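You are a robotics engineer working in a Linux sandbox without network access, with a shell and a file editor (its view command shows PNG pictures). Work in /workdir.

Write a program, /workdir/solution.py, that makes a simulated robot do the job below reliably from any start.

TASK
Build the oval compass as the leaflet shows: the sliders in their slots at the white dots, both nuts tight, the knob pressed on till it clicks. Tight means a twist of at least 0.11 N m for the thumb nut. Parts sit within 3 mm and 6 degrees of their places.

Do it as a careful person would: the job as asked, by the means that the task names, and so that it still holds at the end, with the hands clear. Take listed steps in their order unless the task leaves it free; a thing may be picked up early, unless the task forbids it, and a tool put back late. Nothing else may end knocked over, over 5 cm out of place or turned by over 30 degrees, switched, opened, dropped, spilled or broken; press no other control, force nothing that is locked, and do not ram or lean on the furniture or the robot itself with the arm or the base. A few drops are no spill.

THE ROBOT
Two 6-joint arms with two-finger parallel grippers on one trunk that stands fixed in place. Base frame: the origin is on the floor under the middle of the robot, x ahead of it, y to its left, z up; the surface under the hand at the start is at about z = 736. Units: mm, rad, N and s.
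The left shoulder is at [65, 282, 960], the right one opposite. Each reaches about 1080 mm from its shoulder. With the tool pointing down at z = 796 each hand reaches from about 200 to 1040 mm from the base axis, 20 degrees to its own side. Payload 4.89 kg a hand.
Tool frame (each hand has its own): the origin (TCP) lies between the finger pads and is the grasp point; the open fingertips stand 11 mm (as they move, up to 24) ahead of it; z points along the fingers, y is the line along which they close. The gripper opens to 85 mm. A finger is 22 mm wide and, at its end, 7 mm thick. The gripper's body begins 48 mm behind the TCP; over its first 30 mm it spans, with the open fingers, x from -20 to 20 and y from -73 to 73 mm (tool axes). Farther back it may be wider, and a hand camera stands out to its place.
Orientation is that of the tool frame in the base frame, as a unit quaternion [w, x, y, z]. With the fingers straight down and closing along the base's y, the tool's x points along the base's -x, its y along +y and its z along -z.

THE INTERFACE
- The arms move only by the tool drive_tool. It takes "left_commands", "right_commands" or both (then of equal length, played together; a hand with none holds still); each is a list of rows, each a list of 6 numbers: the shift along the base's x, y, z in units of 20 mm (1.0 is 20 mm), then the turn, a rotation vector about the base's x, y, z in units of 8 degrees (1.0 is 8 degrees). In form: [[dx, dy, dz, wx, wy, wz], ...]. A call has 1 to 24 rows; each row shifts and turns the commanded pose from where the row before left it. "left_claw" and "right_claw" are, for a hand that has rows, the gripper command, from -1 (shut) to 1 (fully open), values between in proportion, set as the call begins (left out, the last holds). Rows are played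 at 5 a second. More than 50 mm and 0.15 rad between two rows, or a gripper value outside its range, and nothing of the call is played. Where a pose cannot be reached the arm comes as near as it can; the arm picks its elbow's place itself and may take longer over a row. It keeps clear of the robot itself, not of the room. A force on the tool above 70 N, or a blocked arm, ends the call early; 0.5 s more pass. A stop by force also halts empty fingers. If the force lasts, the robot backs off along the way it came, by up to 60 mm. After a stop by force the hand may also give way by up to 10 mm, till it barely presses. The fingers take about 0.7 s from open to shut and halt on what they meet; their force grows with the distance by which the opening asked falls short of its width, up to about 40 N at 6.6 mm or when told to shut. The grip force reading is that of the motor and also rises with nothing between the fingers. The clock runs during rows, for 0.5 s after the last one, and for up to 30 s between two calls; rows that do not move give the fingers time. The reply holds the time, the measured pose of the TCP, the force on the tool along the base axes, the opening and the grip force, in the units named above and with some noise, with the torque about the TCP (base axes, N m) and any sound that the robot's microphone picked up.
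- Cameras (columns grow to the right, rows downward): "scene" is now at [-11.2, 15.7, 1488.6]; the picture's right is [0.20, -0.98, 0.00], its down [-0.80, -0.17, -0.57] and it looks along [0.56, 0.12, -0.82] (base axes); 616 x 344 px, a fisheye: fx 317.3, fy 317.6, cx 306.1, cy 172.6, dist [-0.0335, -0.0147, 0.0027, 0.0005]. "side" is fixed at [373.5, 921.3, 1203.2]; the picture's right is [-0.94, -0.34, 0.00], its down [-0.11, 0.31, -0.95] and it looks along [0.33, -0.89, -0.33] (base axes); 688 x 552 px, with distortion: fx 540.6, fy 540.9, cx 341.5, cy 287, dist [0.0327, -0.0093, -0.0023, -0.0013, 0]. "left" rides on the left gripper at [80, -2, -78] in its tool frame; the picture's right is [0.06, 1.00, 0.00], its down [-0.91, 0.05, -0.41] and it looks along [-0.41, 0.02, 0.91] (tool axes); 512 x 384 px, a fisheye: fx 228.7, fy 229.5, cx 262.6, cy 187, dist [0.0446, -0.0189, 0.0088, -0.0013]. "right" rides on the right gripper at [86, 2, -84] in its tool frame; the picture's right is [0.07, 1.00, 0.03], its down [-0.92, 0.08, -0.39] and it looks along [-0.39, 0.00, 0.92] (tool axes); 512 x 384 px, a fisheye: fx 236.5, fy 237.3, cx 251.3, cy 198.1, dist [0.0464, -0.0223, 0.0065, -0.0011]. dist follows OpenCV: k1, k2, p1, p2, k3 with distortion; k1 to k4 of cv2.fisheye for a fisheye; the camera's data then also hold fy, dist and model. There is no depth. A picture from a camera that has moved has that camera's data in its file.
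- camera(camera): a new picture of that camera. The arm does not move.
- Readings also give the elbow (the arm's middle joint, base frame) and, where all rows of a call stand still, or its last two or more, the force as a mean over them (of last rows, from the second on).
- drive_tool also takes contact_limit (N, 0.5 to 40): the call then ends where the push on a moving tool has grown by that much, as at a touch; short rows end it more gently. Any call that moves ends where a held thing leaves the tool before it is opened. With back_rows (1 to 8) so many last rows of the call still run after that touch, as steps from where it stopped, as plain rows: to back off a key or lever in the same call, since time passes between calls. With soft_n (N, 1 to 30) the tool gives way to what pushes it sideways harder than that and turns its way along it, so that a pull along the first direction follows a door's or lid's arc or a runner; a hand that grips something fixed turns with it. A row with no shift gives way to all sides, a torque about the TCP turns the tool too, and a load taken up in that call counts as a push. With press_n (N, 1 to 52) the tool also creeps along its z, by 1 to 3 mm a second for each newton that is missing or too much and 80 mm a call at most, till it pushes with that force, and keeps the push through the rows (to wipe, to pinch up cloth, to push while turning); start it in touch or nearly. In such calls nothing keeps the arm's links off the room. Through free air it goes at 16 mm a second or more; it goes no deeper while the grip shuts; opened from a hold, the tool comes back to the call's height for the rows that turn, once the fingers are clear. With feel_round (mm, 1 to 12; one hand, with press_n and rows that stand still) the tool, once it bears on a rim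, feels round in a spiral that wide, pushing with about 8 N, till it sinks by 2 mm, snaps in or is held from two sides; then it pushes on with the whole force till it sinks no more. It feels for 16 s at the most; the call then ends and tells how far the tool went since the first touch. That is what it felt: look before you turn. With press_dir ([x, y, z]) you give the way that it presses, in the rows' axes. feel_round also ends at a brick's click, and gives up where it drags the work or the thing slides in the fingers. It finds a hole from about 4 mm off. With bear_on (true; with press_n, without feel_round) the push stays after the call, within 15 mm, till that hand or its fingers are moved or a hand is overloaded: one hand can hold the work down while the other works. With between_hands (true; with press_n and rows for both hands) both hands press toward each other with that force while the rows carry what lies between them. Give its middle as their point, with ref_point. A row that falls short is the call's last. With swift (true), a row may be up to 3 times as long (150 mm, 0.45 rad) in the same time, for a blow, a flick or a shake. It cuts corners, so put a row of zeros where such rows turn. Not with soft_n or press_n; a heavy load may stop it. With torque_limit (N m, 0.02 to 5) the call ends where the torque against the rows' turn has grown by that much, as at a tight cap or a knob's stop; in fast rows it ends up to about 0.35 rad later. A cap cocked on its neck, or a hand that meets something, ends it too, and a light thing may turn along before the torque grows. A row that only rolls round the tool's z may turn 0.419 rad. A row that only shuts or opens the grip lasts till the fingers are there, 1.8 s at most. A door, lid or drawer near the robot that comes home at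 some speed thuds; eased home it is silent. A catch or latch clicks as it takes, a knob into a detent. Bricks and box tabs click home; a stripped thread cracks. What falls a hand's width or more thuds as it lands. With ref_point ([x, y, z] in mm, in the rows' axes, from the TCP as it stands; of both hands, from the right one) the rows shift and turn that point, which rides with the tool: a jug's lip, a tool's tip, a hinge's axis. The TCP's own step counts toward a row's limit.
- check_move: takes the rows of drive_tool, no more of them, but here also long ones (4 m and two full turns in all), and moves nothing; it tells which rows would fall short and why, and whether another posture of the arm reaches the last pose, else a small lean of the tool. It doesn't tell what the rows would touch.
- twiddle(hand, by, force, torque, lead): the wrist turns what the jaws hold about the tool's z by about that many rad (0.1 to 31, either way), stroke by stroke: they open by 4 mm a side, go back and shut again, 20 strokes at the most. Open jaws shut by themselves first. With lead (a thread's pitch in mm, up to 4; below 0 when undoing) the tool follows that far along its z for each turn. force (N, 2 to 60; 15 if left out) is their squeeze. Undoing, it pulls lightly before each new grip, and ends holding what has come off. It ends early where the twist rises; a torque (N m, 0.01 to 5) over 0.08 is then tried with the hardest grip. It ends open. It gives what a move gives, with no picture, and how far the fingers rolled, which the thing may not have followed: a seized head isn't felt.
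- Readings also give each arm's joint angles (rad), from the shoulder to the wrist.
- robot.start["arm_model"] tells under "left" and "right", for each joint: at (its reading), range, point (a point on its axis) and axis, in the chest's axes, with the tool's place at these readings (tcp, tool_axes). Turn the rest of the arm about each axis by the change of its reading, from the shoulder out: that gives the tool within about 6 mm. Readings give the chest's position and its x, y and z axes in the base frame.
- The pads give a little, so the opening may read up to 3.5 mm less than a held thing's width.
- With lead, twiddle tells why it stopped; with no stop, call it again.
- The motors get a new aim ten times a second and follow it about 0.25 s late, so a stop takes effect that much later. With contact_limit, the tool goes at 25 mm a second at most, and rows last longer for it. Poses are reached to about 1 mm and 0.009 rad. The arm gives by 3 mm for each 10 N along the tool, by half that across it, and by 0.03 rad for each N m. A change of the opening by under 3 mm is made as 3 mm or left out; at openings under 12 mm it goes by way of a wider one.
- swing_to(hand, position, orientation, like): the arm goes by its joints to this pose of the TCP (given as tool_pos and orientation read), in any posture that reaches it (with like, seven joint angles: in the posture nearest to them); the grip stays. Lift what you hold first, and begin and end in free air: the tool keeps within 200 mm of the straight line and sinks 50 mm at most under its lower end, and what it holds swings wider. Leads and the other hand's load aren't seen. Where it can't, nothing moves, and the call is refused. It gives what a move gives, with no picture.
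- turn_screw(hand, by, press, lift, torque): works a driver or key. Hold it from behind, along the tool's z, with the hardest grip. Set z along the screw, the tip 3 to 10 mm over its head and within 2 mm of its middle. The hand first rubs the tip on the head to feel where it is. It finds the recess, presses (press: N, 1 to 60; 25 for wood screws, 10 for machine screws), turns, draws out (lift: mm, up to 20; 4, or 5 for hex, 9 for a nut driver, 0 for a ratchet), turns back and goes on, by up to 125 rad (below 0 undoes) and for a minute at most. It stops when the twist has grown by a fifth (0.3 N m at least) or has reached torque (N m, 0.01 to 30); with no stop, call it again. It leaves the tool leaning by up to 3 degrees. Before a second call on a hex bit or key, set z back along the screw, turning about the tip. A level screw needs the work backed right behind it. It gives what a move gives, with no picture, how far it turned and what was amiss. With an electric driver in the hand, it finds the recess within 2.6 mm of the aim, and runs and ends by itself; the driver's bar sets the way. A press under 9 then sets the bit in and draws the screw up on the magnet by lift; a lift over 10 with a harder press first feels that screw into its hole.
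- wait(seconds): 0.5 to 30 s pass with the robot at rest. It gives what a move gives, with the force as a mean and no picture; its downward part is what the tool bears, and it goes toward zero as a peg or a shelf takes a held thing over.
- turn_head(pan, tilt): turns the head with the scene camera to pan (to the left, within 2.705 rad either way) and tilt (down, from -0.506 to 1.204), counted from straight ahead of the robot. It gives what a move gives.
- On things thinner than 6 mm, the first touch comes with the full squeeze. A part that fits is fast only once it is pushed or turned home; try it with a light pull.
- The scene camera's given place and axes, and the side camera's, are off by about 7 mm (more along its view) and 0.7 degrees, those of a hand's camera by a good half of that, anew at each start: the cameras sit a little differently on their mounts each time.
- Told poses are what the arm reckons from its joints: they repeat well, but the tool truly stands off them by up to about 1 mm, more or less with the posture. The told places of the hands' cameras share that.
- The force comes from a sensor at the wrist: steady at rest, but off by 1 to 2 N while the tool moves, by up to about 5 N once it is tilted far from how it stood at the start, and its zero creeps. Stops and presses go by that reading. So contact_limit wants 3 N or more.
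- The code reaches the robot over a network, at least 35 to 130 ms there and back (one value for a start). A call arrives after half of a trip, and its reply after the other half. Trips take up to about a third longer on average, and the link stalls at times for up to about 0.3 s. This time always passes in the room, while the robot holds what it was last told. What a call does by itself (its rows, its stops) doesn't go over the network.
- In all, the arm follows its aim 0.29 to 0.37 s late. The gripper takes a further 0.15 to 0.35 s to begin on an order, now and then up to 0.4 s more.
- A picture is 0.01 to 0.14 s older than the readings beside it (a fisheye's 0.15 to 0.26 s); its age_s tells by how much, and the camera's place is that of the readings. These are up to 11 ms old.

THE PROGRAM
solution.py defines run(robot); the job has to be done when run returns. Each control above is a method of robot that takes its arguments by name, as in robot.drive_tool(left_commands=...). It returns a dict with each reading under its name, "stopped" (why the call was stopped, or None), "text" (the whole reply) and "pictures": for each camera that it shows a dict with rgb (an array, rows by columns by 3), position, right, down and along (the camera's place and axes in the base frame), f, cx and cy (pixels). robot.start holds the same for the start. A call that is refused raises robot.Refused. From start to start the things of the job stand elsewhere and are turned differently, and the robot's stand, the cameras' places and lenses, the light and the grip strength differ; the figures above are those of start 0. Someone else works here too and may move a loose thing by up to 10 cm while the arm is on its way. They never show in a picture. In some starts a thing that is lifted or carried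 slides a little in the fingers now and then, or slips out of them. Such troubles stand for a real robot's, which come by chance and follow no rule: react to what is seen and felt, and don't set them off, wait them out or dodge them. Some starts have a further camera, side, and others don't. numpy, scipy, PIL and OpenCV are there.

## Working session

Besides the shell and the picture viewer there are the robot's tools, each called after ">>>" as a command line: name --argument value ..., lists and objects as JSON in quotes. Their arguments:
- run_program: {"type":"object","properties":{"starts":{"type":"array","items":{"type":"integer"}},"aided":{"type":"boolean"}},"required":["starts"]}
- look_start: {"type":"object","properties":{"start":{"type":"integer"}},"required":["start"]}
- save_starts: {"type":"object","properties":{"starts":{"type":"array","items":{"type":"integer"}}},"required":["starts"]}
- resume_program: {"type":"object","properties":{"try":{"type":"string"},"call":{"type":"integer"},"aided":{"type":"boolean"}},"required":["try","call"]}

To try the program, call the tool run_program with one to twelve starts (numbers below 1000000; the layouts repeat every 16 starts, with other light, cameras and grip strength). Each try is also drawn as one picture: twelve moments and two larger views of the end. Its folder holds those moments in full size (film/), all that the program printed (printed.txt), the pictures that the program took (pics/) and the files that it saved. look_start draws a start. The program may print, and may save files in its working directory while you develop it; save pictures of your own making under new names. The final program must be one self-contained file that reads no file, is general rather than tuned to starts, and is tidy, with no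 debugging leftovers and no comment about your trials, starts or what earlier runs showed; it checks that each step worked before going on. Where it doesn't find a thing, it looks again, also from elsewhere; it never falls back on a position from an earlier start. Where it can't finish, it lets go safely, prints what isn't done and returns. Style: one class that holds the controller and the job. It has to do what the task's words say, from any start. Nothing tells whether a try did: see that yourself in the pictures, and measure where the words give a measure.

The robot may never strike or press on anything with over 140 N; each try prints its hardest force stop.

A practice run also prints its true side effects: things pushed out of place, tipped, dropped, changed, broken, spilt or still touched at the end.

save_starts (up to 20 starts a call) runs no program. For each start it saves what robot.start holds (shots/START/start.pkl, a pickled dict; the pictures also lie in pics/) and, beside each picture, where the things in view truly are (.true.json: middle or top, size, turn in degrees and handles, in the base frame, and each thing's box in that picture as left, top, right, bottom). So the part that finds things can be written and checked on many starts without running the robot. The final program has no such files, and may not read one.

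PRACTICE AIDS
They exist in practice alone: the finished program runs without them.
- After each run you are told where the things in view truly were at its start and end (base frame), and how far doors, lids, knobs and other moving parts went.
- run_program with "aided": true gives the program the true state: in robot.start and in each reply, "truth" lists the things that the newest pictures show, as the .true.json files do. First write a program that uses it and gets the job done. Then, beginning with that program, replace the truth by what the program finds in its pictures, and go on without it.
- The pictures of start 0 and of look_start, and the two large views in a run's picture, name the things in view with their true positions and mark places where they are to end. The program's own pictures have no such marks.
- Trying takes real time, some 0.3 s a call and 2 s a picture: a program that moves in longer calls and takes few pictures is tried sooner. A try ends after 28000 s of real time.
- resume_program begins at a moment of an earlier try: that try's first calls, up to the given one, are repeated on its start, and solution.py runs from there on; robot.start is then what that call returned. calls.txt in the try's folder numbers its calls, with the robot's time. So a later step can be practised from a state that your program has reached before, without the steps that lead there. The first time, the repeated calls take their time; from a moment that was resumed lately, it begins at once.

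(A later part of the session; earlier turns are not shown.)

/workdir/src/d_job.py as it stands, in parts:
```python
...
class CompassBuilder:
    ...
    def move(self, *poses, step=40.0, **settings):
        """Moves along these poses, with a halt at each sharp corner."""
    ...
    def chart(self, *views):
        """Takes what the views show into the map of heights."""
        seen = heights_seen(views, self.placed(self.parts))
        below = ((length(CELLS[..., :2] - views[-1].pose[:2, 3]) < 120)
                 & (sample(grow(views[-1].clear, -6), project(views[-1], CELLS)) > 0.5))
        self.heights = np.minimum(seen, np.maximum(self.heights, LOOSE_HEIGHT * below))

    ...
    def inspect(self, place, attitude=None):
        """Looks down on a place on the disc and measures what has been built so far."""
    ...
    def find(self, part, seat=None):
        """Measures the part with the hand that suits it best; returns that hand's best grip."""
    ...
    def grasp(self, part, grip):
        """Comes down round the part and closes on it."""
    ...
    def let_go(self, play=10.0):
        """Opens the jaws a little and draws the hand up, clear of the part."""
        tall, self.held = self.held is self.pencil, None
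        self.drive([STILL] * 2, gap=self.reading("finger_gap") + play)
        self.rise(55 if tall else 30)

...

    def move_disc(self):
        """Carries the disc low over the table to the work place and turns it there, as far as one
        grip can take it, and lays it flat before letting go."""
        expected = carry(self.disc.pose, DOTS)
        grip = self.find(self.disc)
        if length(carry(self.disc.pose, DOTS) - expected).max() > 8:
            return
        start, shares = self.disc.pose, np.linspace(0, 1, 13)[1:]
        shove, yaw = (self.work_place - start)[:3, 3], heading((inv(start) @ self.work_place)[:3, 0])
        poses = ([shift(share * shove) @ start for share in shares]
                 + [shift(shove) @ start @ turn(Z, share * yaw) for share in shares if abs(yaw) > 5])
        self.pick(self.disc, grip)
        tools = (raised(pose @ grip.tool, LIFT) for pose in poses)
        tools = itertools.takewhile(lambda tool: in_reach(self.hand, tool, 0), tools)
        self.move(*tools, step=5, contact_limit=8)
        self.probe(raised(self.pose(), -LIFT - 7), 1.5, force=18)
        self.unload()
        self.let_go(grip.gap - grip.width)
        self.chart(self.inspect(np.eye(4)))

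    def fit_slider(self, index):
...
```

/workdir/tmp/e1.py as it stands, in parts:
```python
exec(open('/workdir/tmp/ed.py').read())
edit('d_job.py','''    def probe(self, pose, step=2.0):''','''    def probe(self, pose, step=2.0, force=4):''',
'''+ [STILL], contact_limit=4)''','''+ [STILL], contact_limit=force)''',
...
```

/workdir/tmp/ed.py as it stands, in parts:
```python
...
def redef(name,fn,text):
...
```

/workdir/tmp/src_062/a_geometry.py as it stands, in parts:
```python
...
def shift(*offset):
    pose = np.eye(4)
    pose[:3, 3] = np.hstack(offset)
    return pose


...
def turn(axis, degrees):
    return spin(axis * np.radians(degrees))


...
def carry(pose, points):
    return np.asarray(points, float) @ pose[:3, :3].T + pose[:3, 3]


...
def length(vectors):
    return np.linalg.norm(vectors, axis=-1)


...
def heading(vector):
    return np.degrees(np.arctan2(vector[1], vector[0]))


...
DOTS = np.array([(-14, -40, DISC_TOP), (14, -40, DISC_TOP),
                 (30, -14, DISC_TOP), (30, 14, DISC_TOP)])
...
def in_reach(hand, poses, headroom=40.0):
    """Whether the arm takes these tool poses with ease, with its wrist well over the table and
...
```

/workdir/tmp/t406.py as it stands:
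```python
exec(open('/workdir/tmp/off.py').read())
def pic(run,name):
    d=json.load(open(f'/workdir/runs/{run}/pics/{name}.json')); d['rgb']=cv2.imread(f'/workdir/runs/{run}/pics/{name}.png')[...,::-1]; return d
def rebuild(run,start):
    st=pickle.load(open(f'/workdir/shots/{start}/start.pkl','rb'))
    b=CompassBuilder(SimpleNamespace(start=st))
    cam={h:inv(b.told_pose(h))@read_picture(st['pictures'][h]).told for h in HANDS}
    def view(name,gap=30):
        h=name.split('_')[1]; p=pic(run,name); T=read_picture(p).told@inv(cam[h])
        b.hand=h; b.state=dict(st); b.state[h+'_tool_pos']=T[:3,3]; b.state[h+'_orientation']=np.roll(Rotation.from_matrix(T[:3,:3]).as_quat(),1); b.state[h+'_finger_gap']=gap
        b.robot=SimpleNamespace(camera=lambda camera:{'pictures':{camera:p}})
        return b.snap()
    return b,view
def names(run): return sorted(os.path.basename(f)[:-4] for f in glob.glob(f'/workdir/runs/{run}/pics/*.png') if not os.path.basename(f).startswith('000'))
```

```bash
cd /workdir && python - <<'EOF'
import cv2,numpy as np
ims=[cv2.imread(f'runs/065_start417/pics/{n:03d}_left.png') for n in (78,92,95)]+[cv2.imread(f'runs/065_start424/pics/{n:03d}_left.png') for n in (150,161,172)]
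cv2.imwrite('tmp/x.png',np.vstack([np.hstack(ims[:3]),np.hstack(ims[3:])]))
EOF
awk '$1>=55 && $1<=150{printf "%s:%s:%s ",$1,$2,substr($4,1,1)}' runs/065_start424/calls.txt; ls runs/065_start417/film; tmp/lg 062_start402 55 110 | grep -v 'see_\|measure' | head -50
```

```text
55:123.1:d 56:124.5:d 57:126.2:d 58:130.5:d 59:130.6:c 60:133.8:d 61:135.5:d 62:137.2:d 63:138.8:d 64:141.3:d 65:143.4:d 66:144.8:d 67:150.3:d 68:153.8:d 69:157.4:d 70:158.2:d 71:159.7:d 72:161.3:d 73:163.8:d 74:163.9:c 75:169.8:d 76:169.8:c 77:172.9:d 78:173.0:c 79:176.3:d 80:176.3:c 81:179.4:d 82:179.7:c 83:182.8:d 84:182.9:c 85:186.0:d 86:186.0:c 87:189.2:d 88:189.2:c 89:192.3:d 90:192.4:c 91:195.5:d 92:195.5:c 93:201.9:d 94:203.1:d 95:208.6:d 96:209.7:d 97:209.7:c 98:212.6:d 99:212.7:c 100:215.6:d 101:215.7:c 102:218.8:d 103:218.8:c 104:222.1:d 105:222.2:c 106:225.3:d 107:225.3:c 108:228.2:d 109:228.3:c 110:231.2:d 111:231.2:c 112:234.4:d 113:234.4:c 114:236.2:d 115:237.9:d 116:243.8:d 117:245.1:d 118:249.8:d 119:249.8:c 120:252.6:d 121:252.6:c 122:258.1:d 123:261.0:d 124:262.6:d 125:264.1:d 126:266.8:d 127:269.2:d 128:270.7:d 129:272.4:d 130:276.1:d 131:276.1:c 132:280.2:d 133:282.6:d 134:284.7:d 135:286.2:d 136:289.6:d 137:291.0:d 138:292.7:d 139:298.6:d 140:298.6:c 141:301.8:d 142:301.8:c 143:305.1:d 144:305.1:c 145:308.2:d 146:308.3:c 147:311.4:d 148:311.4:c 149:314.5:d 150:314.6:c 00_0s.png
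01_20s.png
02_48s.png
03_68s.png
04_95s.png
05_113s.png
06_148s.png
07_178s.png
08_217s.png
09_255s.png
10_325s.png
11_386s.png
 55 118 drive 2 0 {} <[800.1 47.5 25.] h-125.0 t128.0> F [2.5, 2.9, -0.7] M -0.07 gap 18.7 
 55 118 grasp (knob, grip(lean 38 cost 22.0 direct False at [-0.7 0. 15.4])) -> None 
 56 119 free_spot () -> <[705. -75. 0.] h-30.0 t0.0> 
 58 127 drive 11 c4 <[690.6 -67.3 33.9] h150.0 t141.8> F [0.9, -0.8, 1.1] M 0.06 gap 18.7 TOUCH
 58 127 probe (<[691.6 -67.2 28.3] h150.0 t142.0>) -> 5.70 
 60 130 put_down () -> None 
 60 130 set_aside (knob) -> None 
 60 130 best_work_place () -> <[655. 100. 0.] h-94.2 t0.0> 
 62 134 choose_grip (disc, None, 6) -> (left, grip(lean 0 cost 0.0 direct False at [-33.2 0. 7.5])) 
 66 143 drive 9 c4 <[914.5 146.8 31.1] h176.0 t179.7> F [0.2, -0.1, 0.0] M 0.01 gap 59.2 
 66 143 probe (<[914.1 147.2 31.5] h175.8 t180.0>, 3.00) -> 0.66 
 67 145 drive 2 0 {} <[914.5 147.1 31.4] h175.9 t179.7> F [-1.4, 0.8, 2.8] M -0.2 gap 53.3 
 67 145 grasp (disc, grip(lean 0 cost 0.0 direct False at [-33.2 0.4 7.4])) -> None 
 69 149 drive 62 None {'contact_limit': 8} <[873.6 145.6 44.3] h176.0 t180.0> F [0.6, -0.5, -0.1] M 0.0 gap 22.0 the held thing left the tool; the comma 
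 69 149 move_disc () RAISED the disc left the fingers
 69 149 lay_out_disc () RAISED the disc left the fingers
 71 152 recover () -> None 
 71 152 best_work_place () -> <[655. 100. 0.] h-94.0 t0.0> 
 73 155 choose_grip (disc, None, 6) -> (left, grip(lean 0 cost 0.0 direct False at [-33.2 0. 7.5])) 
 73 155 move_disc () -> None 
 73 155 best_work_place () -> <[655. 100. 0.] h-94.2 t0.0> 
 75 158 choose_grip (disc, None, 6) -> (left, grip(lean 0 cost 0.0 direct False at [-33.2 0. 7.5])) 
 77 164 drive 9 c4 <[886.9 147. 32.] h175.8 t179.7> F [0.6, 0.0, -0.1] M 0.02 gap 59.2 
 77 164 probe (<[887.4 147.7 31.5] h175.8 t180.0>, 3.00) -> 1.00 
 78 166 drive 2 0 {} <[886.7 147.1 32.1] h175.8 t179.8> F [-2.7, 0.3, 2.9] M -0.2 gap 53.3 
 78 166 grasp (disc, grip(lean 0 cost 0.0 direct False at [-33.2 -0.6 8.1])) -> None 
 82 180 drive 50 None {'contact_limit': 8} <[656.2 133.2 44.8] h175.9 t179.7> F [0.2, -0.9, -2.2] M 0.01 gap 53.3 
 83 183 drive 14 None {'contact_limit': 18} <[656.1 133.3 32.2] h176.0 t179.7> F [-0.5, -1.6, 1.8] M 0.08 gap 53.3 TOUCH
 83 183 probe (<[656.2 133.2 25.8] h175.9 t179.7>, 1.50) -> 6.40 
 88 190 move_disc () -> None 
 88 190 best_work_place () -> <[654.2 100.9 -0.] h-94.0 t0.0> 
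106 221 calibrate (left) -> None [0.26 3.95 0.66] [-0.26 -0.29 0.16] table 746.52 k 1.0537 
106 221 best_work_place () -> <[653.9 100.8 0.] h-94.0 t0.0> 
```

View /workdir/tmp/x.png

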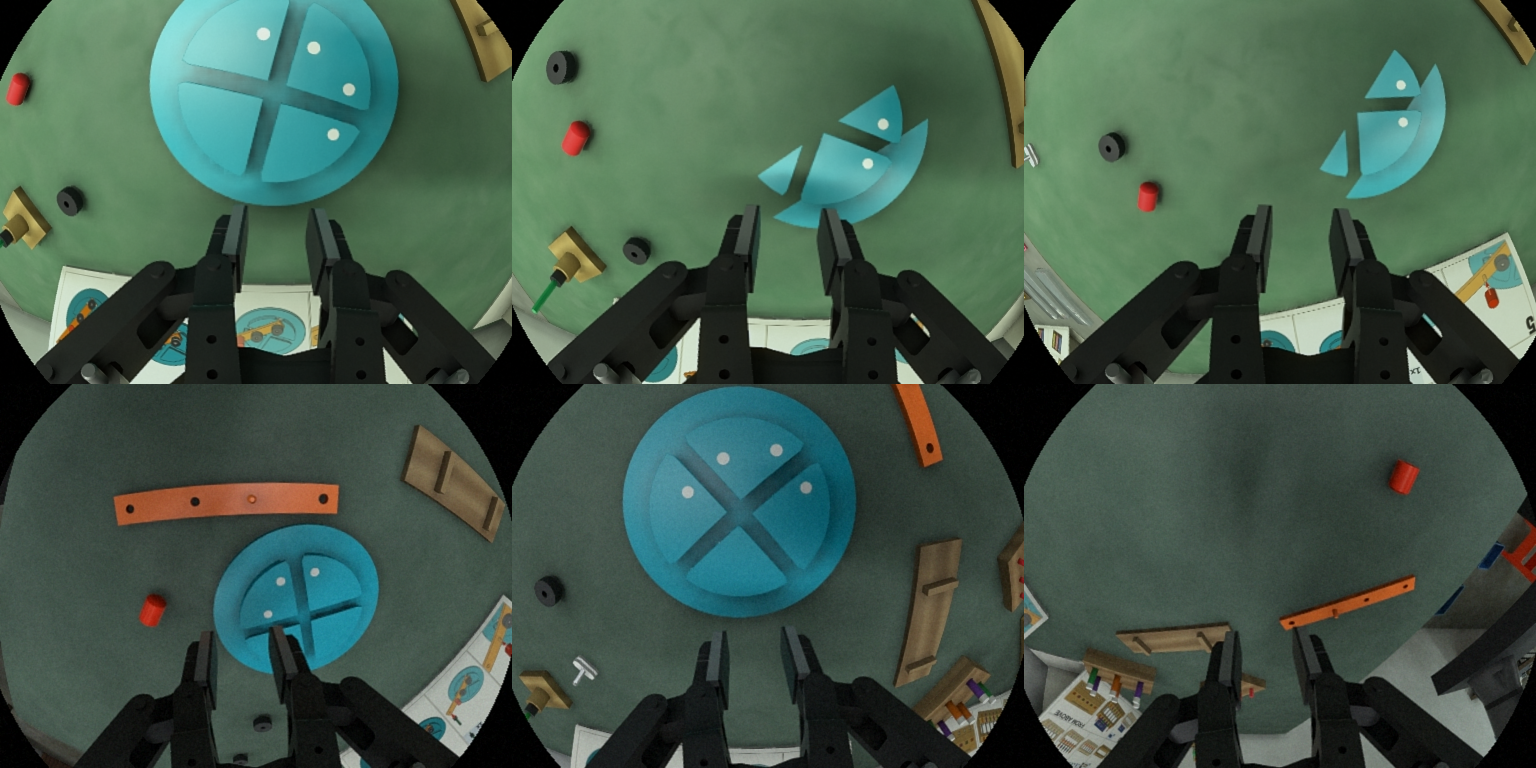

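```bash
cd /workdir && cat > solution.py <<'EOF'
def run(robot):
    s=robot.start
    print({k:v for k,v in s.items() if k not in('pictures','arm_model','truth','text') and not k.startswith('right')})
    print(s.get('text','')[:900])
    for i in range(4):
        r=robot.camera(camera='left')
        print(r['time'] if 'time' in r else '',[(t['centre'],t['yaw'],t['tilt']) for t in r.get('truth',[]) if 'disc' in t['name']])
        r=robot.camera(camera='side')
        print([(t['centre'],t['yaw'],t['tilt']) for t in r.get('truth',[]) if 'disc' in t['name']])
        if i<3: robot.wait(seconds=0.5)
EOF
```

```text
(no output)
```

>>> resume_program --try "065_start417" --call 68 --aided true

```text
start 417: the program ran to its end; ended at 152 s after 11 calls; force stops 0; side effects: none; picture: runs/066_start417/film.png
truly, at the start (base frame, mm): slotted disc middle [811.0, 299.0, 745.0], turned 167.0 degrees; stud slider middle [670.0, 244.0, 751.0], turned 150.0 degrees; stud slider middle [674.0, -80.0, 751.0], turned 0.0 degrees; drawing arm middle [611.0, 103.0, 745.0], turned -84.0 degrees; collared pencil middle [931.0, 15.0, 791.0], turned -58.0 degrees; thumb nut middle [730.0, 70.0, 744.0], turned -17.0 degrees; thumb nut middle [898.0, 117.0, 744.0], turned 171.0 degrees; guide knob middle [787.0, 79.0, 746.0], turned -45.0 degrees; stem cap middle [622.0, 541.0, 763.0], turned -84.0 degrees; arm rest middle [683.0, 425.0, 745.0], turned -53.0 degrees; stem cap middle [618.0, 576.0, 763.0], turned -84.0 degrees; stem cap middle [666.0, 545.0, 763.0], turned -84.0 degrees; stem cap middle [662.0, 581.0, 763.0], turned -84.0 degrees; stem cap middle [615.0, 612.0, 763.0], turned -84.0 degrees; peg block middle [640.0, 579.0, 748.0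], turned -84.0 degrees; stem cap middle [658.0, 617.0, 763.0], turned -84.0 degrees
truly, at the end (base frame, mm): stud slider middle [582.0, 247.0, 751.0], turned -173.0 degrees; stud slider middle [674.0, -80.0, 751.0], turned 0.0 degrees; drawing arm middle [542.0, -7.0, 745.0], turned -37.0 degrees; collared pencil middle [931.0, 15.0, 791.0], turned -58.0 degrees; thumb nut middle [730.0, 70.0, 744.0], turned -17.0 degrees; thumb nut middle [898.0, 117.0, 744.0], turned 171.0 degrees; guide knob middle [787.0, 79.0, 746.0], turned -45.0 degrees; arm rest middle [683.0, 425.0, 745.0], turned -53.0 degrees; pencil holder middle [931.0, 15.0, 755.0], turned -58.0 degrees; leaflet middle [1077.0, 252.0, 862.0], turned -87.0 degrees; stem cap middle [666.0, 545.0, 763.0], turned -84.0 degrees; lead tube middle [798.0, 561.0, 776.0], turned -42.0 degrees; lead tube middle [764.0, 591.0, 776.0], turned -42.0 degrees; peg block middle [640.0, 579.0, 748.0], turned -84.0 degrees; lead tube middle [826.0, 594.0, 776.0], turned -42.0 degrees; set case middle [725.0, -433.0, 741.0], turned -90.0 degrees
{'stopped': 'stopped in row 20 (left hand): the held thing left the tool; the commanded pose is now the measured one', 'time': 148.1, 'left_tool_pos': [744.7, 211.3, 778.8], 'left_orientation': [0.001, 0.109, 0.994, 0.001], 'left_ft_force': [0.5, 0.0, -0.4], 'left_moment': [-0.02, 0.05, 0.01], 'left_finger_gap': 41.5, 'left_finger_force': 0.1, 'left_joint angles': [0.108, 0.771, 0.0, 1.471, 2.244, 1.573, -0.11], 'left_elbow': [354.1, 381.0, 1265.1], "left joints allow a turn about the tool's z of": [2.793, -3.142], 'chest position': [0.0, -0.1, 960.2], 'chest axes': [[1.0, 0.0, 0.0], [0.0, 1.0, 0.0001], [0.0, -0.0001, 1.0]], 'head pan, tilt': [0.208, 0.794], 'stopped in row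 20 (left hand)': 'the held thing left the tool; the commanded pose is now the measured one'}
time: 148.1
left_tool_pos: [744.7, 211.3, 778.8]
left_orientation: [0.001, 0.109, 0.994, 0.001]
left_ft_force: [0.5, 0.0, -0.4]
left_moment: [-0.02, 0.05, 0.01]
left_finger_gap: 41.5
left_finger_force: 0.1
left_joint angles: [0.108, 0.771, 0.0, 1.471, 2.244, 1.573, -0.11]
left_elbow: [354.1, 381.0, 1265.1]
right_tool_pos: [460.0, -539.4, 1018.2]
right_orientation: [-0.004, -0.001, 1.0, 0.003]
right_ft_force: [-0.3, 0.0, -0.2]
right_moment: [0.0, -0.05, 0.01]
right_finger_gap: 30.0
right_finger_force: 0.0
right_joint angles: [-0.616, -0.18, 0.0, 2.054, 1.864, 1.571, -0.618]
right_elbow: [1.9, -370.0, 1377.9]
left joints allow a turn about the tool's z of: [2.793, -3.142]
chest position: [0.0, -0.1, 960.2]
chest axes: [[1.0, 0.0, 0.0], [0.0, 1.0, 0.0001], [0.0, -0.0001, 1.0]]
head pan, tilt: [0.208, 0.794]
stopped in row 20 (left hand): the held thing left the tool; the commanded pose is n
 [([763.0, 250.0, 741.0], 168.0, 0)]
[([763.0, 250.0, 741.0], 168.0, 0)]
 [([763.0, 249.0, 727.0], 168.0, 0)]
[([763.0, 250.0, 726.0], 168.0, 0)]
 [([764.0, 249.0, 727.0], 168.0, 0)]
[([764.0, 249.0, 727.0], 168.0, 0)]
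 [([764.0, 249.0, 727.0], 168.0, 0)]
[([764.0, 249.0, 727.0], 168.0, 0)]
```

```bash
cd /workdir && cat > solution.py <<'EOF'
import numpy as np
def run(robot):
    s=robot.start
    print(s['stopped'],s['left_tool_pos'],s['left_finger_gap'])
    p=np.array(s['left_tool_pos'])
    for i in range(9):
        r=robot.camera(camera='left')
        t=min(r['truth'],key=lambda t:np.linalg.norm(p-t['centre']))
        print(t['name'],t['centre'],t['yaw'],t['tilt'])
        if i>5: robot.wait(seconds=0.5)
EOF
```

```text
(no output)
```

>>> resume_program --try "065_start417" --call 56 --aided true

```text
start 417: the program ran to its end; ended at 125 s after 12 calls; force stops 0; side effects: none; picture: runs/067_start417/film.png
truly, at the start (base frame, mm): slotted disc middle [811.0, 299.0, 745.0], turned 167.0 degrees; stud slider middle [670.0, 244.0, 751.0], turned 150.0 degrees; stud slider middle [674.0, -80.0, 751.0], turned 0.0 degrees; drawing arm middle [611.0, 103.0, 745.0], turned -84.0 degrees; collared pencil middle [931.0, 15.0, 791.0], turned -58.0 degrees; thumb nut middle [730.0, 70.0, 744.0], turned -17.0 degrees; thumb nut middle [898.0, 117.0, 744.0], turned 171.0 degrees; guide knob middle [787.0, 79.0, 746.0], turned -45.0 degrees; stem cap middle [622.0, 541.0, 763.0], turned -84.0 degrees; arm rest middle [683.0, 425.0, 745.0], turned -53.0 degrees; stem cap middle [618.0, 576.0, 763.0], turned -84.0 degrees; stem cap middle [666.0, 545.0, 763.0], turned -84.0 degrees; stem cap middle [662.0, 581.0, 763.0], turned -84.0 degrees; stem cap middle [615.0, 612.0, 763.0], turned -84.0 degrees; peg block middle [640.0, 579.0, 748.0], turned -84.0 degrees; stem cap middle [658.0, 617.0, 763.0], turned -84.0 degrees
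truly, at the end (base frame, mm): slotted disc middle [811.0, 299.0, 745.0], turned 167.0 degrees; stud slider middle [582.0, 247.0, 751.0], turned -173.0 degrees; stud slider middle [674.0, -80.0, 751.0], turned 0.0 degrees; drawing arm middle [542.0, -7.0, 745.0], turned -37.0 degrees; collared pencil middle [931.0, 15.0, 791.0], turned -58.0 degrees; thumb nut middle [730.0, 70.0, 744.0], turned -17.0 degrees; thumb nut middle [898.0, 117.0, 744.0], turned 171.0 degrees; guide knob middle [787.0, 79.0, 746.0], turned -45.0 degrees; arm rest middle [683.0, 425.0, 745.0], turned -53.0 degrees; stem cap middle [622.0, 541.0, 763.0], turned -84.0 degrees; stem cap middle [666.0, 545.0, 763.0], turned -84.0 degrees; stem cap middle [618.0, 576.0, 763.0], turned -84.0 degrees; peg block middle [640.0, 579.0, 748.0], turned -84.0 degrees; stem cap middle [662.0, 581.0, 763.0], turned -84.0 degrees; stem cap middle [658.0, 617.0, 763.0], turned -84.0 degrees; set case middle [725.0, -433.0, 741.0], turned -90.0 degrees
stopped in row 13 (left hand): the held thing left the tool; the commanded pose is now the measured one [530.8, 250.5, 784.4] 0.0
stud slider [582.0, 247.0, 751.0] -173.0 0
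stud slider [582.0, 247.0, 751.0] -173.0 0
stud slider [582.0, 247.0, 751.0] -173.0 0
stud slider [582.0, 247.0, 751.0] -173.0 0
stud slider [582.0, 247.0, 751.0] -173.0 0
stud slider [582.0, 247.0, 751.0] -173.0 0
stud slider [582.0, 247.0, 751.0] -173.0 0
stud slider [582.0, 247.0, 751.0] -173.0 0
stud slider [582.0, 247.0, 751.0] -173.0 0
```

```bash
cd /workdir && cat > solution.py <<'EOF'
import numpy as np
def run(robot):
    def show(s):
        r=robot.camera(camera='left')
        print(s['time'],(s['stopped'] or '')[:40],s['left_tool_pos'],s['left_finger_gap'],s['left_finger_force'],s['left_ft_force'],s.get('heard',''),[(t['centre'],t['yaw'],t['tilt']) for t in r['truth'] if 'disc' in t['name']])
    s=robot.start; show(s)
    for i in range(9):
        s=robot.drive_tool(left_commands=[[-0.17,-0.175,0,0,0,0]]*3,contact_limit=8); show(s)
        if s['stopped']: break
    for i in range(4): show(s)
    for i in range(3): show(robot.wait(seconds=0.5))
EOF
```

```text
(no output)
```

>>> resume_program --try "065_start417" --call 67 --aided true

```text
start 417: the program ran to its end; ended at 160 s after 29 calls; force stops 0; side effects: oval base is still touched; picture: runs/068_start417/film.png
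truly, at the start (base frame, mm): slotted disc middle [811.0, 299.0, 745.0], turned 167.0 degrees; stud slider middle [670.0, 244.0, 751.0], turned 150.0 degrees; stud slider middle [674.0, -80.0, 751.0], turned 0.0 degrees; drawing arm middle [611.0, 103.0, 745.0], turned -84.0 degrees; collared pencil middle [931.0, 15.0, 791.0], turned -58.0 degrees; thumb nut middle [730.0, 70.0, 744.0], turned -17.0 degrees; thumb nut middle [898.0, 117.0, 744.0], turned 171.0 degrees; guide knob middle [787.0, 79.0, 746.0], turned -45.0 degrees; stem cap middle [622.0, 541.0, 763.0], turned -84.0 degrees; arm rest middle [683.0, 425.0, 745.0], turned -53.0 degrees; stem cap middle [618.0, 576.0, 763.0], turned -84.0 degrees; stem cap middle [666.0, 545.0, 763.0], turned -84.0 degrees; stem cap middle [662.0, 581.0, 763.0], turned -84.0 degrees; stem cap middle [615.0, 612.0, 763.0], turned -84.0 degrees; peg block middle [640.0, 579.0, 748.0], turned -84.0 degrees; stem cap middle [658.0, 617.0, 763.0], turned -84.0 degrees
truly, at the end (base frame, mm): slotted disc middle [718.0, 203.0, 756.0], turned 168.0 degrees; stud slider middle [531.0, 251.0, 751.0], turned -177.0 degrees; stud slider middle [674.0, -80.0, 751.0], turned 0.0 degrees; drawing arm middle [542.0, -7.0, 745.0], turned -37.0 degrees; collared pencil middle [931.0, 15.0, 791.0], turned -58.0 degrees; thumb nut middle [730.0, 70.0, 744.0], turned -17.0 degrees; thumb nut middle [898.0, 117.0, 744.0], turned 171.0 degrees; guide knob middle [787.0, 79.0, 746.0], turned -45.0 degrees; arm rest middle [683.0, 425.0, 745.0], turned -53.0 degrees; pencil holder middle [931.0, 15.0, 755.0], turned -58.0 degrees; leaflet middle [1077.0, 252.0, 862.0], turned -87.0 degrees; stem cap middle [666.0, 545.0, 763.0],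 turned -84.0 degrees; set case middle [725.0, -433.0, 741.0], turned -90.0 degrees; lead tube middle [798.0, 561.0, 776.0], turned -42.0 degrees; peg block middle [640.0, 579.0, 748.0], turned -84.0 degrees; set case middle [702.0, -337.0, 741.0], turned -87.0 degrees
144.5  [801.9, 266.8, 778.9] 52.0 36.6 [0.1, -0.3, -2.2]  [([810.0, 297.0, 756.0], 168.0, 0)]
145.8  [791.4, 256.6, 778.6] 52.0 36.4 [0.6, 0.0, -2.2]  [([800.0, 287.0, 756.0], 168.0, 0)]
147.2  [781.2, 246.3, 778.5] 52.0 35.6 [0.5, 0.2, -1.6]  [([789.0, 277.0, 756.0], 168.0, 0)]
148.5  [771.0, 235.5, 779.0] 52.0 36.7 [0.2, 0.0, -2.1]  [([779.0, 266.0, 756.0], 168.0, 0)]
149.8  [761.2, 225.2, 778.3] 52.0 36.6 [0.5, -0.1, -1.7]  [([770.0, 255.0, 756.0], 168.0, 0)]
151.2  [750.8, 214.7, 779.0] 52.0 36.9 [0.9, -0.1, -2.5]  [([759.0, 245.0, 757.0], 168.0, 0)]
152.5  [740.6, 204.5, 778.5] 52.0 36.1 [0.6, -0.2, -1.6]  [([749.0, 235.0, 756.0], 168.0, 0)]
153.9  [730.3, 193.4, 778.2] 52.0 36.4 [0.7, 0.1, -2.1]  [([739.0, 224.0, 756.0], 168.0, 0)]
155.2  [720.3, 183.3, 778.7] 52.0 36.3 [0.8, -0.1, -1.8]  [([729.0, 214.0, 756.0], 168.0, 0)]
156.6  [709.4, 172.6, 778.8] 52.0 36.6 [0.4, -0.3, -1.7]  [([718.0, 203.0, 756.0], 168.0, 0)]
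156.6  [709.4, 172.6, 778.8] 52.0 36.6 [0.4, -0.3, -1.7]  [([718.0, 203.0, 756.0], 168.0, 0)]
156.6  [709.4, 172.6, 778.8] 52.0 36.6 [0.4, -0.3, -1.7]  [([718.0, 203.0, 756.0], 168.0, 0)]
156.6  [709.4, 172.6, 778.8] 52.0 36.6 [0.4, -0.3, -1.7]  [([718.0, 203.0, 756.0], 168.0, 0)]
156.6  [709.4, 172.6, 778.8] 52.0 36.6 [0.4, -0.3, -1.7]  [([718.0, 203.0, 756.0], 168.0, 0)]
158.0  [709.5, 172.7, 778.8] 52.0 36.1 [0.4, -0.3, -1.8]  [([718.0, 203.0, 756.0], 168.0, 0)]
159.1  [709.5, 172.7, 778.8] 52.0 36.8 [0.6, 0.1, -1.9]  [([718.0, 203.0, 756.0], 168.0, 0)]
160.2  [709.5, 172.7, 778.8] 52.0 36.6 [0.5, -0.2, -2.1]  [([718.0, 203.0, 756.0], 168.0, 0)]
```

```bash
cd /workdir && for r in 021_start2 021_start4 023_start8 051_start349 053_start352 053_start362 062_start402; do echo $r; grep -B4 -A9 -m1 "move_disc () RAISED the disc left\|RAISED the disc left" runs/$r/log.txt | grep "drive\|see_disc" | sed -E 's/ +/ /g' | cut -c1-190; done; grep -h "left the tool" runs/0[56]*/log.txt | sed -E 's/.*gap ([0-9.]+).*/\1/' | sort -n | uniq -c | tr '\n' ';'
```

```text
021_start2
 44 66 drive 2 0 {} <[918.1 167.5 31.8] h85.1 t179.8> F [-0.1, 0.6, 3.3] M -0.13 gap 53.0 
 46 70 drive 24 None {} <[894.7 145.8 86.7] h93.0 t179.8> F [0.6, 0.1, -0.5] M 0.02 gap 0.0 stopped in row 5 (left hand): the held thing left the tool; the comman 
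 50 76 see_disc (v18) -> False disc <[927.8 148. 0. ] h-87.0 t0.2> ERR [-36.2 -14. 19.2] true yaw -95.0 tilt 14
 52 77 see_disc (v19) -> False disc <[927.8 148. 0. ] h-87.0 t0.2> ERR [-40.2 -12. 19.2] true yaw -95.0 tilt 14
021_start4
 44 67 drive 2 0 {} <[918.4 209.2 33.2] h-159.7 t179.7> F [-1.3, -1.1, 3.4] M 0.0 gap 46.8 
 46 72 drive 20 None {} <[736.8 -49. 72.4] h123.1 t179.7> F [0.6, -0.2, -0.1] M -0.01 gap 36.4 stopped in row 16 (left hand): the held thing left the tool; the comma 
023_start8
 55 116 drive 2 0 {} <[821.8 84.7 32. ] h133.2 t179.4> F [-2.4, 0.7, 3.9] M 0.13 gap 52.5 
 58 126 drive 38 None {'contact_limit': 8} <[698.2 33.6 40.6] h133.3 t180.0> F [0.7, 0.6, 0.6] M 0.0 gap 7.6 stopped in row 10 (left hand): the held thing left the tool; the comma 
051_start349
 54 116 drive 2 0 {} <[741.1 164.4 31.7] h140.8 t179.7> F [-2.2, 0.3, 6.0] M 0.06 gap 52.0 
 56 120 drive 51 None {'contact_limit': 8} <[715.1 148.5 39.9] h140.6 t179.3> F [-3.2, -0.2, 5.4] M 0.01 gap 0.0 stopped in row 10 (left hand): the held thing left the tool; the comma 
 60 127 see_disc (v20) -> True disc <[742.4 176.9 -0. ] h-39.2 t0.0>
 65 138 drive 9 None {'contact_limit': 4} <[722. 151.2 32.2] h140.7 t179.7> F [-1.0, 0.0, 1.0] M 0.01 gap 58.0 
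053_start352
 69 153 drive 2 0 {} <[915.8 232.4 31.7] h177.6 t179.7> F [-1.1, -0.4, -0.2] M -0.11 gap 53.6 
 73 171 drive 74 None {'contact_limit': 8} <[676.5 65.7 44. ] h-122.8 t179.6> F [0.1, 0.1, 0.1] M 0.02 gap 0.0 stopped in row 24 (left hand): the held thing left the tool; the comma 
053_start362
 47 106 drive 2 0 {} <[827.4 29.9 31.2] h163.9 t179.8> F [-2.1, -0.4, 1.8] M 0.03 gap 48.1 
 50 116 drive 38 None {'contact_limit': 8} <[712.3 79.8 43.2] h163.9 t180.0> F [-0.2, 0.1, -0.3] M -0.03 gap 37.5 stopped in row 14 (right hand): the held thing left the tool; the comm 
062_start402
 67 145 drive 2 0 {} <[914.5 147.1 31.4] h175.9 t179.7> F [-1.4, 0.8, 2.8] M -0.2 gap 53.3 
 69 149 drive 62 None {'contact_limit': 8} <[873.6 145.6 44.3] h176.0 t180.0> F [0.6, -0.5, -0.1] M 0.0 gap 22.0 stopped in row 10 (left hand): the held thing left the tool; the comma 
 73 155 see_disc (v22) -> True disc <[884.9 114.8 -0. ] h-94.2 t0.0>
     38 0.0;      1 22.0;      1 37.5;
```

```bash
cd /workdir && cat > tmp/droptest.py <<'EOF'
import numpy as np
from scipy.spatial.transform import Rotation as R
HS=[6]*4+[8]*6+[10]*6+[12]*8+[16]*5+[22]*5+[35]*3
def run(robot):
    S=[robot.start]
    def disc():
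        r=robot.camera(camera='left')
        return [(np.array(t['centre']),t['yaw'],t['tilt']) for t in r['truth'] if 'disc' in t['name']][0]
    def go(d,n=1,gap=None,w=0,still=2,**k):
        if gap is not None: k['left_claw']=gap/42.5-1
        S[0]=robot.drive_tool(left_commands=[list(np.array(d,float)/20/n)+[0,0,w/8/n]]*n+[[0]*6]*still,**k)
    pos=lambda:np.array(S[0]['left_tool_pos'])
    c0,y0,_=disc(); off=pos()-c0; g=S[0]['left_finger_gap']; yaw=y0
    for i,h in enumerate(HS):
        s=(-1)**(i+1)
        go((0,0,h),2)
        go((s*7,s*7,0),2,gap=g+6,still=1)
        go((0,0,8),1)
        c,y,t=disc(); print(h,(c-c0).round(),y-y0,t,S[0].get('heard',''),end=' | ')
        if c[2]<c0[2]-3: print('SUNK'); return
        aim=c*(1,1,0)+(0,0,c0[2])+R.from_euler('z',y-y0,degrees=True).apply(off)
        go((aim-pos())*(1,1,0),1,w=y-yaw); yaw=y
        go(aim-pos(),8,contact_limit=5)
        go((0,0,0),1,gap=0)
        if abs(S[0]['left_finger_gap']-g)>3: print('missed'); return
EOF
cp tmp/droptest.py solution.py
```

```text
(no output)
```

>>> resume_program --try "065_start417" --call 66 --aided true

```text
start 417: the program ran to its end; ended at 148 s after 5 calls; force stops 0; side effects: none; picture: runs/069_start417/film.png
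truly, at the start (base frame, mm): slotted disc middle [811.0, 299.0, 745.0], turned 167.0 degrees; stud slider middle [670.0, 244.0, 751.0], turned 150.0 degrees; stud slider middle [674.0, -80.0, 751.0], turned 0.0 degrees; drawing arm middle [611.0, 103.0, 745.0], turned -84.0 degrees; collared pencil middle [931.0, 15.0, 791.0], turned -58.0 degrees; thumb nut middle [730.0, 70.0, 744.0], turned -17.0 degrees; thumb nut middle [898.0, 117.0, 744.0], turned 171.0 degrees; guide knob middle [787.0, 79.0, 746.0], turned -45.0 degrees; stem cap middle [622.0, 541.0, 763.0], turned -84.0 degrees; arm rest middle [683.0, 425.0, 745.0], turned -53.0 degrees; stem cap middle [618.0, 576.0, 763.0], turned -84.0 degrees; stem cap middle [666.0, 545.0, 763.0], turned -84.0 degrees; stem cap middle [662.0, 581.0, 763.0], turned -84.0 degrees; stem cap middle [615.0, 612.0, 763.0], turned -84.0 degrees; peg block middle [640.0, 579.0, 748.0], turned -84.0 degrees; stem cap middle [658.0, 617.0, 763.0], turned -84.0 degrees
truly, at the end (base frame, mm): slotted disc middle [803.0, 291.0, 727.0], turned 167.0 degrees; stud slider middle [531.0, 251.0, 751.0], turned -177.0 degrees; stud slider middle [674.0, -80.0, 751.0], turned 0.0 degrees; drawing arm middle [542.0, -7.0, 745.0], turned -37.0 degrees; collared pencil middle [931.0, 15.0, 791.0], turned -58.0 degrees; thumb nut middle [730.0, 70.0, 744.0], turned -17.0 degrees; thumb nut middle [898.0, 117.0, 744.0], turned 171.0 degrees; guide knob middle [787.0, 79.0, 746.0], turned -45.0 degrees; arm rest middle [683.0, 425.0, 745.0], turned -53.0 degrees; leaflet middle [1077.0, 252.0, 862.0], turned -87.0 degrees; pencil holder middle [931.0, 15.0, 755.0], turned -58.0 degrees; lead tube middle [798.0, 561.0, 776.0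], turned -42.0 degrees; stem cap middle [666.0, 545.0, 763.0], turned -84.0 degrees; lead tube middle [764.0, 591.0, 776.0], turned -42.0 degrees; lead tube middle [826.0, 594.0, 776.0], turned -42.0 degrees; tube block middle [810.0, 609.0, 750.0], turned -42.0 degrees
6 [ -7.  -6. -18.] -1.0 0  | SUNK
```

```bash
cd /workdir && sed 's/^HS=.*/HS=[2]*3+[3]*5+[4]*5+[5]*5+[6]*5+[8]*4/' tmp/droptest.py > solution.py
```

```text
(no output)
```

>>> resume_program --try "065_start417" --call 66 --aided true

```text
start 417: the program ran to its end; ended at 174 s after 22 calls; force stops 0; side effects: oval base is still touched; picture: runs/070_start417/film.png
truly, at the start (base frame, mm): slotted disc middle [811.0, 299.0, 745.0], turned 167.0 degrees; stud slider middle [670.0, 244.0, 751.0], turned 150.0 degrees; stud slider middle [674.0, -80.0, 751.0], turned 0.0 degrees; drawing arm middle [611.0, 103.0, 745.0], turned -84.0 degrees; collared pencil middle [931.0, 15.0, 791.0], turned -58.0 degrees; thumb nut middle [730.0, 70.0, 744.0], turned -17.0 degrees; thumb nut middle [898.0, 117.0, 744.0], turned 171.0 degrees; guide knob middle [787.0, 79.0, 746.0], turned -45.0 degrees; stem cap middle [622.0, 541.0, 763.0], turned -84.0 degrees; arm rest middle [683.0, 425.0, 745.0], turned -53.0 degrees; stem cap middle [618.0, 576.0, 763.0], turned -84.0 degrees; stem cap middle [666.0, 545.0, 763.0], turned -84.0 degrees; stem cap middle [662.0, 581.0, 763.0], turned -84.0 degrees; stem cap middle [615.0, 612.0, 763.0], turned -84.0 degrees; peg block middle [640.0, 579.0, 748.0], turned -84.0 degrees; stem cap middle [658.0, 617.0, 763.0], turned -84.0 degrees
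truly, at the end (base frame, mm): slotted disc middle [807.0, 295.0, 745.0], turned 168.0 degrees; stud slider middle [531.0, 251.0, 751.0], turned -177.0 degrees; stud slider middle [674.0, -80.0, 751.0], turned 0.0 degrees; drawing arm middle [542.0, -7.0, 745.0], turned -37.0 degrees; collared pencil middle [931.0, 15.0, 791.0], turned -58.0 degrees; thumb nut middle [730.0, 70.0, 744.0], turned -17.0 degrees; thumb nut middle [898.0, 117.0, 744.0], turned 171.0 degrees; guide knob middle [787.0, 79.0, 746.0], turned -45.0 degrees; arm rest middle [683.0, 425.0, 745.0], turned -53.0 degrees; leaflet middle [1077.0, 252.0, 862.0], turned -87.0 degrees; pencil holder middle [931.0, 15.0, 755.0], turned -58.0 degrees; lead tube middle [798.0, 561.0, 776.0], turned -42.0 degrees; stem cap middle [666.0, 545.0, 763.0], turned -84.0 degrees; lead tube middle [764.0, 591.0, 776.0], turned -42.0 degrees; lead tube middle [826.0, 594.0, 776.0], turned -42.0 degrees; tube block middle [810.0, 609.0, 750.0], turned -42.0 degrees
2 [-6. -6.  0.] -1.0 0  | 2 [-3. -1.  0.] 0.0 0  | 2 [-3. -1.  0.] 0.0 0  | missed
```

```bash
cd /workdir && cat > tmp/droptest.py <<'EOF'
import numpy as np
HS=[3]*5+[4]*5+[5]*5+[6]*5+[8]*4+[12]*4
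def run(robot):
    S=[robot.start]
    H=min(('left','right'),key=lambda h:S[0][h+'_tool_pos'][2])
    def disc():
        r=robot.camera(camera=H)
        return [(np.array(t['centre']),t['yaw'],t['tilt']) for t in r['truth'] if 'disc' in t['name']][0]
    def go(d,n=1,gap=None,w=0,still=2,**k):
        if gap is not None: k[H+'_claw']=gap/42.5-1
        S[0]=robot.drive_tool(**{H+'_commands':[list(np.array(d,float)/20/n)+[0,0,w/8/n]]*n+[[0]*6]*still},**k)
    pos=lambda:np.array(S[0][H+'_tool_pos'])
    c0,y0,_=disc(); p0=pos(); g=S[0][H+'_finger_gap']
    for i,h in enumerate(HS):
        go((0,0,h),2); up=pos()[2]-p0[2]; f=S[0][H+'_ft_force'][2]
        go((0,0,0),1,gap=g+6)
        c,y,t=disc(); print(h,round(up,1),f,(c-c0).round()[2],t,S[0].get('heard',''),end=' | ')
        if c[2]<c0[2]-3: print('SUNK'); return
        go(p0-pos(),4,contact_limit=8)
        go((0,0,0),1,gap=0)
        if abs(S[0][H+'_finger_gap']-g)>3: print('missed'); return
EOF
cp tmp/droptest.py solution.py
```

```text
(no output)
```

>>> resume_program --try "065_start417" --call 66 --aided true

```text
start 417: the program ran to its end; ended at 181 s after 29 calls; force stops 0; side effects: the hand isn't clear of oval base; picture: runs/071_start417/film.png
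truly, at the start (base frame, mm): slotted disc middle [811.0, 299.0, 745.0], turned 167.0 degrees; stud slider middle [670.0, 244.0, 751.0], turned 150.0 degrees; stud slider middle [674.0, -80.0, 751.0], turned 0.0 degrees; drawing arm middle [611.0, 103.0, 745.0], turned -84.0 degrees; collared pencil middle [931.0, 15.0, 791.0], turned -58.0 degrees; thumb nut middle [730.0, 70.0, 744.0], turned -17.0 degrees; thumb nut middle [898.0, 117.0, 744.0], turned 171.0 degrees; guide knob middle [787.0, 79.0, 746.0], turned -45.0 degrees; stem cap middle [622.0, 541.0, 763.0], turned -84.0 degrees; arm rest middle [683.0, 425.0, 745.0], turned -53.0 degrees; stem cap middle [618.0, 576.0, 763.0], turned -84.0 degrees; stem cap middle [666.0, 545.0, 763.0], turned -84.0 degrees; stem cap middle [662.0, 581.0, 763.0], turned -84.0 degrees; stem cap middle [615.0, 612.0, 763.0], turned -84.0 degrees; peg block middle [640.0, 579.0, 748.0], turned -84.0 degrees; stem cap middle [658.0, 617.0, 763.0], turned -84.0 degrees
truly, at the end (base frame, mm): slotted disc middle [809.0, 298.0, 740.0], turned 168.0 degrees; stud slider middle [531.0, 251.0, 751.0], turned -177.0 degrees; stud slider middle [674.0, -80.0, 751.0], turned 0.0 degrees; drawing arm middle [542.0, -7.0, 745.0], turned -37.0 degrees; collared pencil middle [931.0, 15.0, 791.0], turned -58.0 degrees; thumb nut middle [730.0, 70.0, 744.0], turned -17.0 degrees; thumb nut middle [898.0, 117.0, 744.0], turned 171.0 degrees; guide knob middle [787.0, 79.0, 746.0], turned -45.0 degrees; arm rest middle [683.0, 425.0, 745.0], turned -53.0 degrees; leaflet middle [1077.0, 252.0, 862.0], turned -87.0 degrees; pencil holder middle [931.0, 15.0, 755.0], turned -58.0 degrees; lead tube middle [798.0, 561.0, 776.0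], turned -42.0 degrees; stem cap middle [666.0, 545.0, 763.0], turned -84.0 degrees; lead tube middle [764.0, 591.0, 776.0], turned -42.0 degrees; lead tube middle [826.0, 594.0, 776.0], turned -42.0 degrees; tube block middle [810.0, 609.0, 750.0], turned -42.0 degrees
3 2.4 -2.3 0.0 0  | 3 3.1 -2.5 0.0 0  | 3 2.7 -2.6 0.0 0  | 3 2.9 -2.2 0.0 0  | 3 2.7 -2.0 0.0 0  | 4 3.4 -2.0 -4.0 0  | SUNK
```

```bash
cd /workdir && python - <<'EOF'
s=open('tmp/droptest.py').read()
s=s[:s.index('    for i,h in enumerate')]+'''    def show(t): print(t,(pos()-p0).round(1),S[0][H+'_ft_force'],S[0][H+'_moment'],S[0][H+'_finger_gap'],(S[0]['stopped'] or '')[:60],(disc()[0]-c0).round(),disc()[1:])
    show('grip')
    for lift in (0,1):
        go((-60,-70,lift),20,contact_limit=8,still=0); show('a')
        go((-60,-70,0),20,contact_limit=8,still=0); show('b')
        go((0,0,0),12,w=50,contact_limit=8,still=0); show('turn')
        go((60,70,0),20,w=-50,contact_limit=8,still=0); show('c')
        go((60,70,0),20,contact_limit=8,still=0); show('d')
    go((-30,-35,0),10,gap=g+6); show('open')
'''
open('solution.py','w').write(s)
EOF
```

```text
(no output)
```

>>> resume_program --try "065_start417" --call 66 --aided true

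```text
start 417: the program ran to its end; ended at 192 s after 36 calls; force stops 0; side effects: oval base is still touched; picture: runs/072_start417/film.png
truly, at the start (base frame, mm): slotted disc middle [811.0, 299.0, 745.0], turned 167.0 degrees; stud slider middle [670.0, 244.0, 751.0], turned 150.0 degrees; stud slider middle [674.0, -80.0, 751.0], turned 0.0 degrees; drawing arm middle [611.0, 103.0, 745.0], turned -84.0 degrees; collared pencil middle [931.0, 15.0, 791.0], turned -58.0 degrees; thumb nut middle [730.0, 70.0, 744.0], turned -17.0 degrees; thumb nut middle [898.0, 117.0, 744.0], turned 171.0 degrees; guide knob middle [787.0, 79.0, 746.0], turned -45.0 degrees; stem cap middle [622.0, 541.0, 763.0], turned -84.0 degrees; arm rest middle [683.0, 425.0, 745.0], turned -53.0 degrees; stem cap middle [618.0, 576.0, 763.0], turned -84.0 degrees; stem cap middle [666.0, 545.0, 763.0], turned -84.0 degrees; stem cap middle [662.0, 581.0, 763.0], turned -84.0 degrees; stem cap middle [615.0, 612.0, 763.0], turned -84.0 degrees; peg block middle [640.0, 579.0, 748.0], turned -84.0 degrees; stem cap middle [658.0, 617.0, 763.0], turned -84.0 degrees
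truly, at the end (base frame, mm): slotted disc middle [804.0, 288.0, 745.0], turned 168.0 degrees; stud slider middle [531.0, 251.0, 751.0], turned -177.0 degrees; stud slider middle [674.0, -80.0, 751.0], turned 0.0 degrees; drawing arm middle [542.0, -7.0, 745.0], turned -37.0 degrees; collared pencil middle [931.0, 15.0, 791.0], turned -58.0 degrees; thumb nut middle [730.0, 70.0, 744.0], turned -17.0 degrees; thumb nut middle [898.0, 117.0, 744.0], turned 171.0 degrees; guide knob middle [787.0, 79.0, 746.0], turned -45.0 degrees; arm rest middle [683.0, 425.0, 745.0], turned -53.0 degrees; pencil holder middle [931.0, 15.0, 755.0], turned -58.0 degrees; leaflet middle [1077.0, 252.0, 862.0], turned -87.0 degrees; lead tube middle [798.0, 561.0, 776.0], turned -42.0 degrees; stem cap middle [666.0, 545.0, 763.0], turned -84.0 degrees; lead tube middle [764.0, 591.0, 776.0], turned -42.0 degrees; lead tube middle [826.0, 594.0, 776.0], turned -42.0 degrees; peg block middle [640.0, 579.0, 748.0], turned -84.0 degrees
grip [0. 0. 0.] [-1.2, 0.3, 0.9] [0.06, -0.11, 0.07] 52.0  [0. 0. 0.] (168.0, 0)
a [-60.4 -69.5  -0.4] [0.7, 1.2, 1.1] [-0.12, 0.21, -0.04] 52.0  [-60. -70.   0.] (168.0, 0)
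b [-120.  -139.7   -0.5] [0.2, 0.2, -0.2] [0.1, 0.03, 0.04] 52.0  [-120. -140.    0.] (168.0, 0)
turn [-119.7 -140.    -0.2] [0.4, -0.2, 1.0] [0.11, 0.26, -0.02] 52.0  [-146. -144.    0.] (-142.0, 0)
c [-60.5 -69.8  -0.4] [0.3, -0.5, -0.3] [0.03, 0.05, -0.02] 52.0  [-60. -70.   0.] (168.0, 0)
d [ 0.   0.8 -0.6] [-1.6, -2.9, 3.4] [0.43, 0.32, 0.27] 52.0  [0. 1. 0.] (168.0, 0)
a [-60.1 -69.7   1.4] [0.5, -0.2, -0.2] [-0.04, 0.07, 0.01] 52.0  [-60. -70.   1.] (168.0, 0)
b [-119.6 -139.8    1.5] [0.1, 0.3, -0.6] [-0.14, 0.05, 0.03] 52.0  [-119. -140.    1.] (168.0, 0)
turn [-120.3 -140.1    1.3] [0.4, 0.0, -0.7] [-0.08, 0.01, 0.0] 52.0  [-146. -145.    1.] (-142.0, 1)
c [-60.1 -69.9   1.5] [-0.2, -0.1, -0.5] [-0.09, -0.01, 0.02] 52.0  [-60. -70.   1.] (168.0, 1)
d [0.1 0.4 0.9] [0.0, -0.5, -0.4] [0.0, 0.01, 0.0] 52.0  [0. 0. 1.] (168.0, 1)
open [-29.1 -34.4   4.1] [1.7, 0.9, 3.9] [0.26, -0.02, 0.0] 59.2  [-6. -9.  0.] (168.0, 0)
```

```bash
cd /workdir && python - <<'EOF'
exec(open('tmp/ed.py').read())
redef('d_job.py','move_disc','''
    def move_disc(self):
        """Slides the disc over the table to the work place and turns it there, as far as one grip
        can take it. It is not lifted: the fingertips have little hold on it, and it must not fall."""
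        expected = carry(self.disc.pose, DOTS)
        grip = self.find(self.disc)
        if length(carry(self.disc.pose, DOTS) - expected).max() > 8:
            return
        start, shares = self.disc.pose, np.linspace(0, 1, 13)[1:]
        shove, yaw = (self.work_place - start)[:3, 3], heading((inv(start) @ self.work_place)[:3, 0])
        poses = ([shift(share * shove) @ start for share in shares]
                 + [shift(shove) @ start @ turn(Z, share * yaw) for share in shares if abs(yaw) > 5])
        self.grasp(self.disc, grip)
        self.held, self.grip = self.disc, grip
        tools = (pose @ grip.tool for pose in poses)
        tools = itertools.takewhile(lambda tool: in_reach(self.hand, tool, 0), tools)
        self.move(*tools, step=5, contact_limit=12)
        self.let_go(grip.gap - grip.width)
        self.chart(self.inspect(np.eye(4)))
''')
EOF
grep -h -A1 "drive 2 0 {}" runs/06[12]*/log.txt | grep -B1 "grasp (disc" | grep drive | sed -E 's/.*F (\[[^]]*\]).*/\1/' | tr '\n' ' '; cat runs/065_start406/printed.txt; python - <<'EOF'
exec(open('/workdir/tmp/t406.py').read())
print(names('065_start406')[:50])
EOF
```

```text
[-1.0, 0.2, 2.2] [0.4, -0.3, 0.5] [0.1, -0.8, 0.5] [-0.5, 0.7, 0.1] [0.3, -0.4, 2.3] [-2.5, -0.3, 4.6] [-0.5, 1.0, -0.3] [1.0, 0.9, -0.2] [-1.0, -0.4, 0.2] [-0.2, 0.9, 0.1] [-0.3, 0.5, -0.4] [0.6, -0.4, 0.5] [-0.1, -0.1, 0.6] [0.2, -0.3, -0.3] [-0.6, 0.3, 1.5] [-0.7, -0.3, 1.5] [1.0, 1.0, 2.2] [-0.8, 0.7, 1.2] [0.3, 0.3, -0.5] [-0.5, -0.1, 0.3] [-0.5, 0.8, 2.2] [-1.4, 0.8, 2.8] [-2.7, 0.3, 2.9] disc: the views of the disc's dots do not agree
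The compass is built.
['004_right', '006_right', '009_right', '011_right', '016_left', '018_left', '021_left', '023_left', '026_left', '028_left', '031_left', '033_left', '036_left', '038_left', '041_left', '043_left', '046_left', '049_left', '051_left', '067_left', '069_left', '085_left', '100_left', '102_left', '104_left', '107_left', '109_left', '111_left', '114_left', '116_left', '118_left', '120_left', '126_right', '128_right', '131_right', '133_right', '135_right', '137_right', '140_right', '142_right', '144_right', '151_left', '168_left', '170_left', '173_left', '175_left', '177_left', '179_left', '181_left', '184_left']
```

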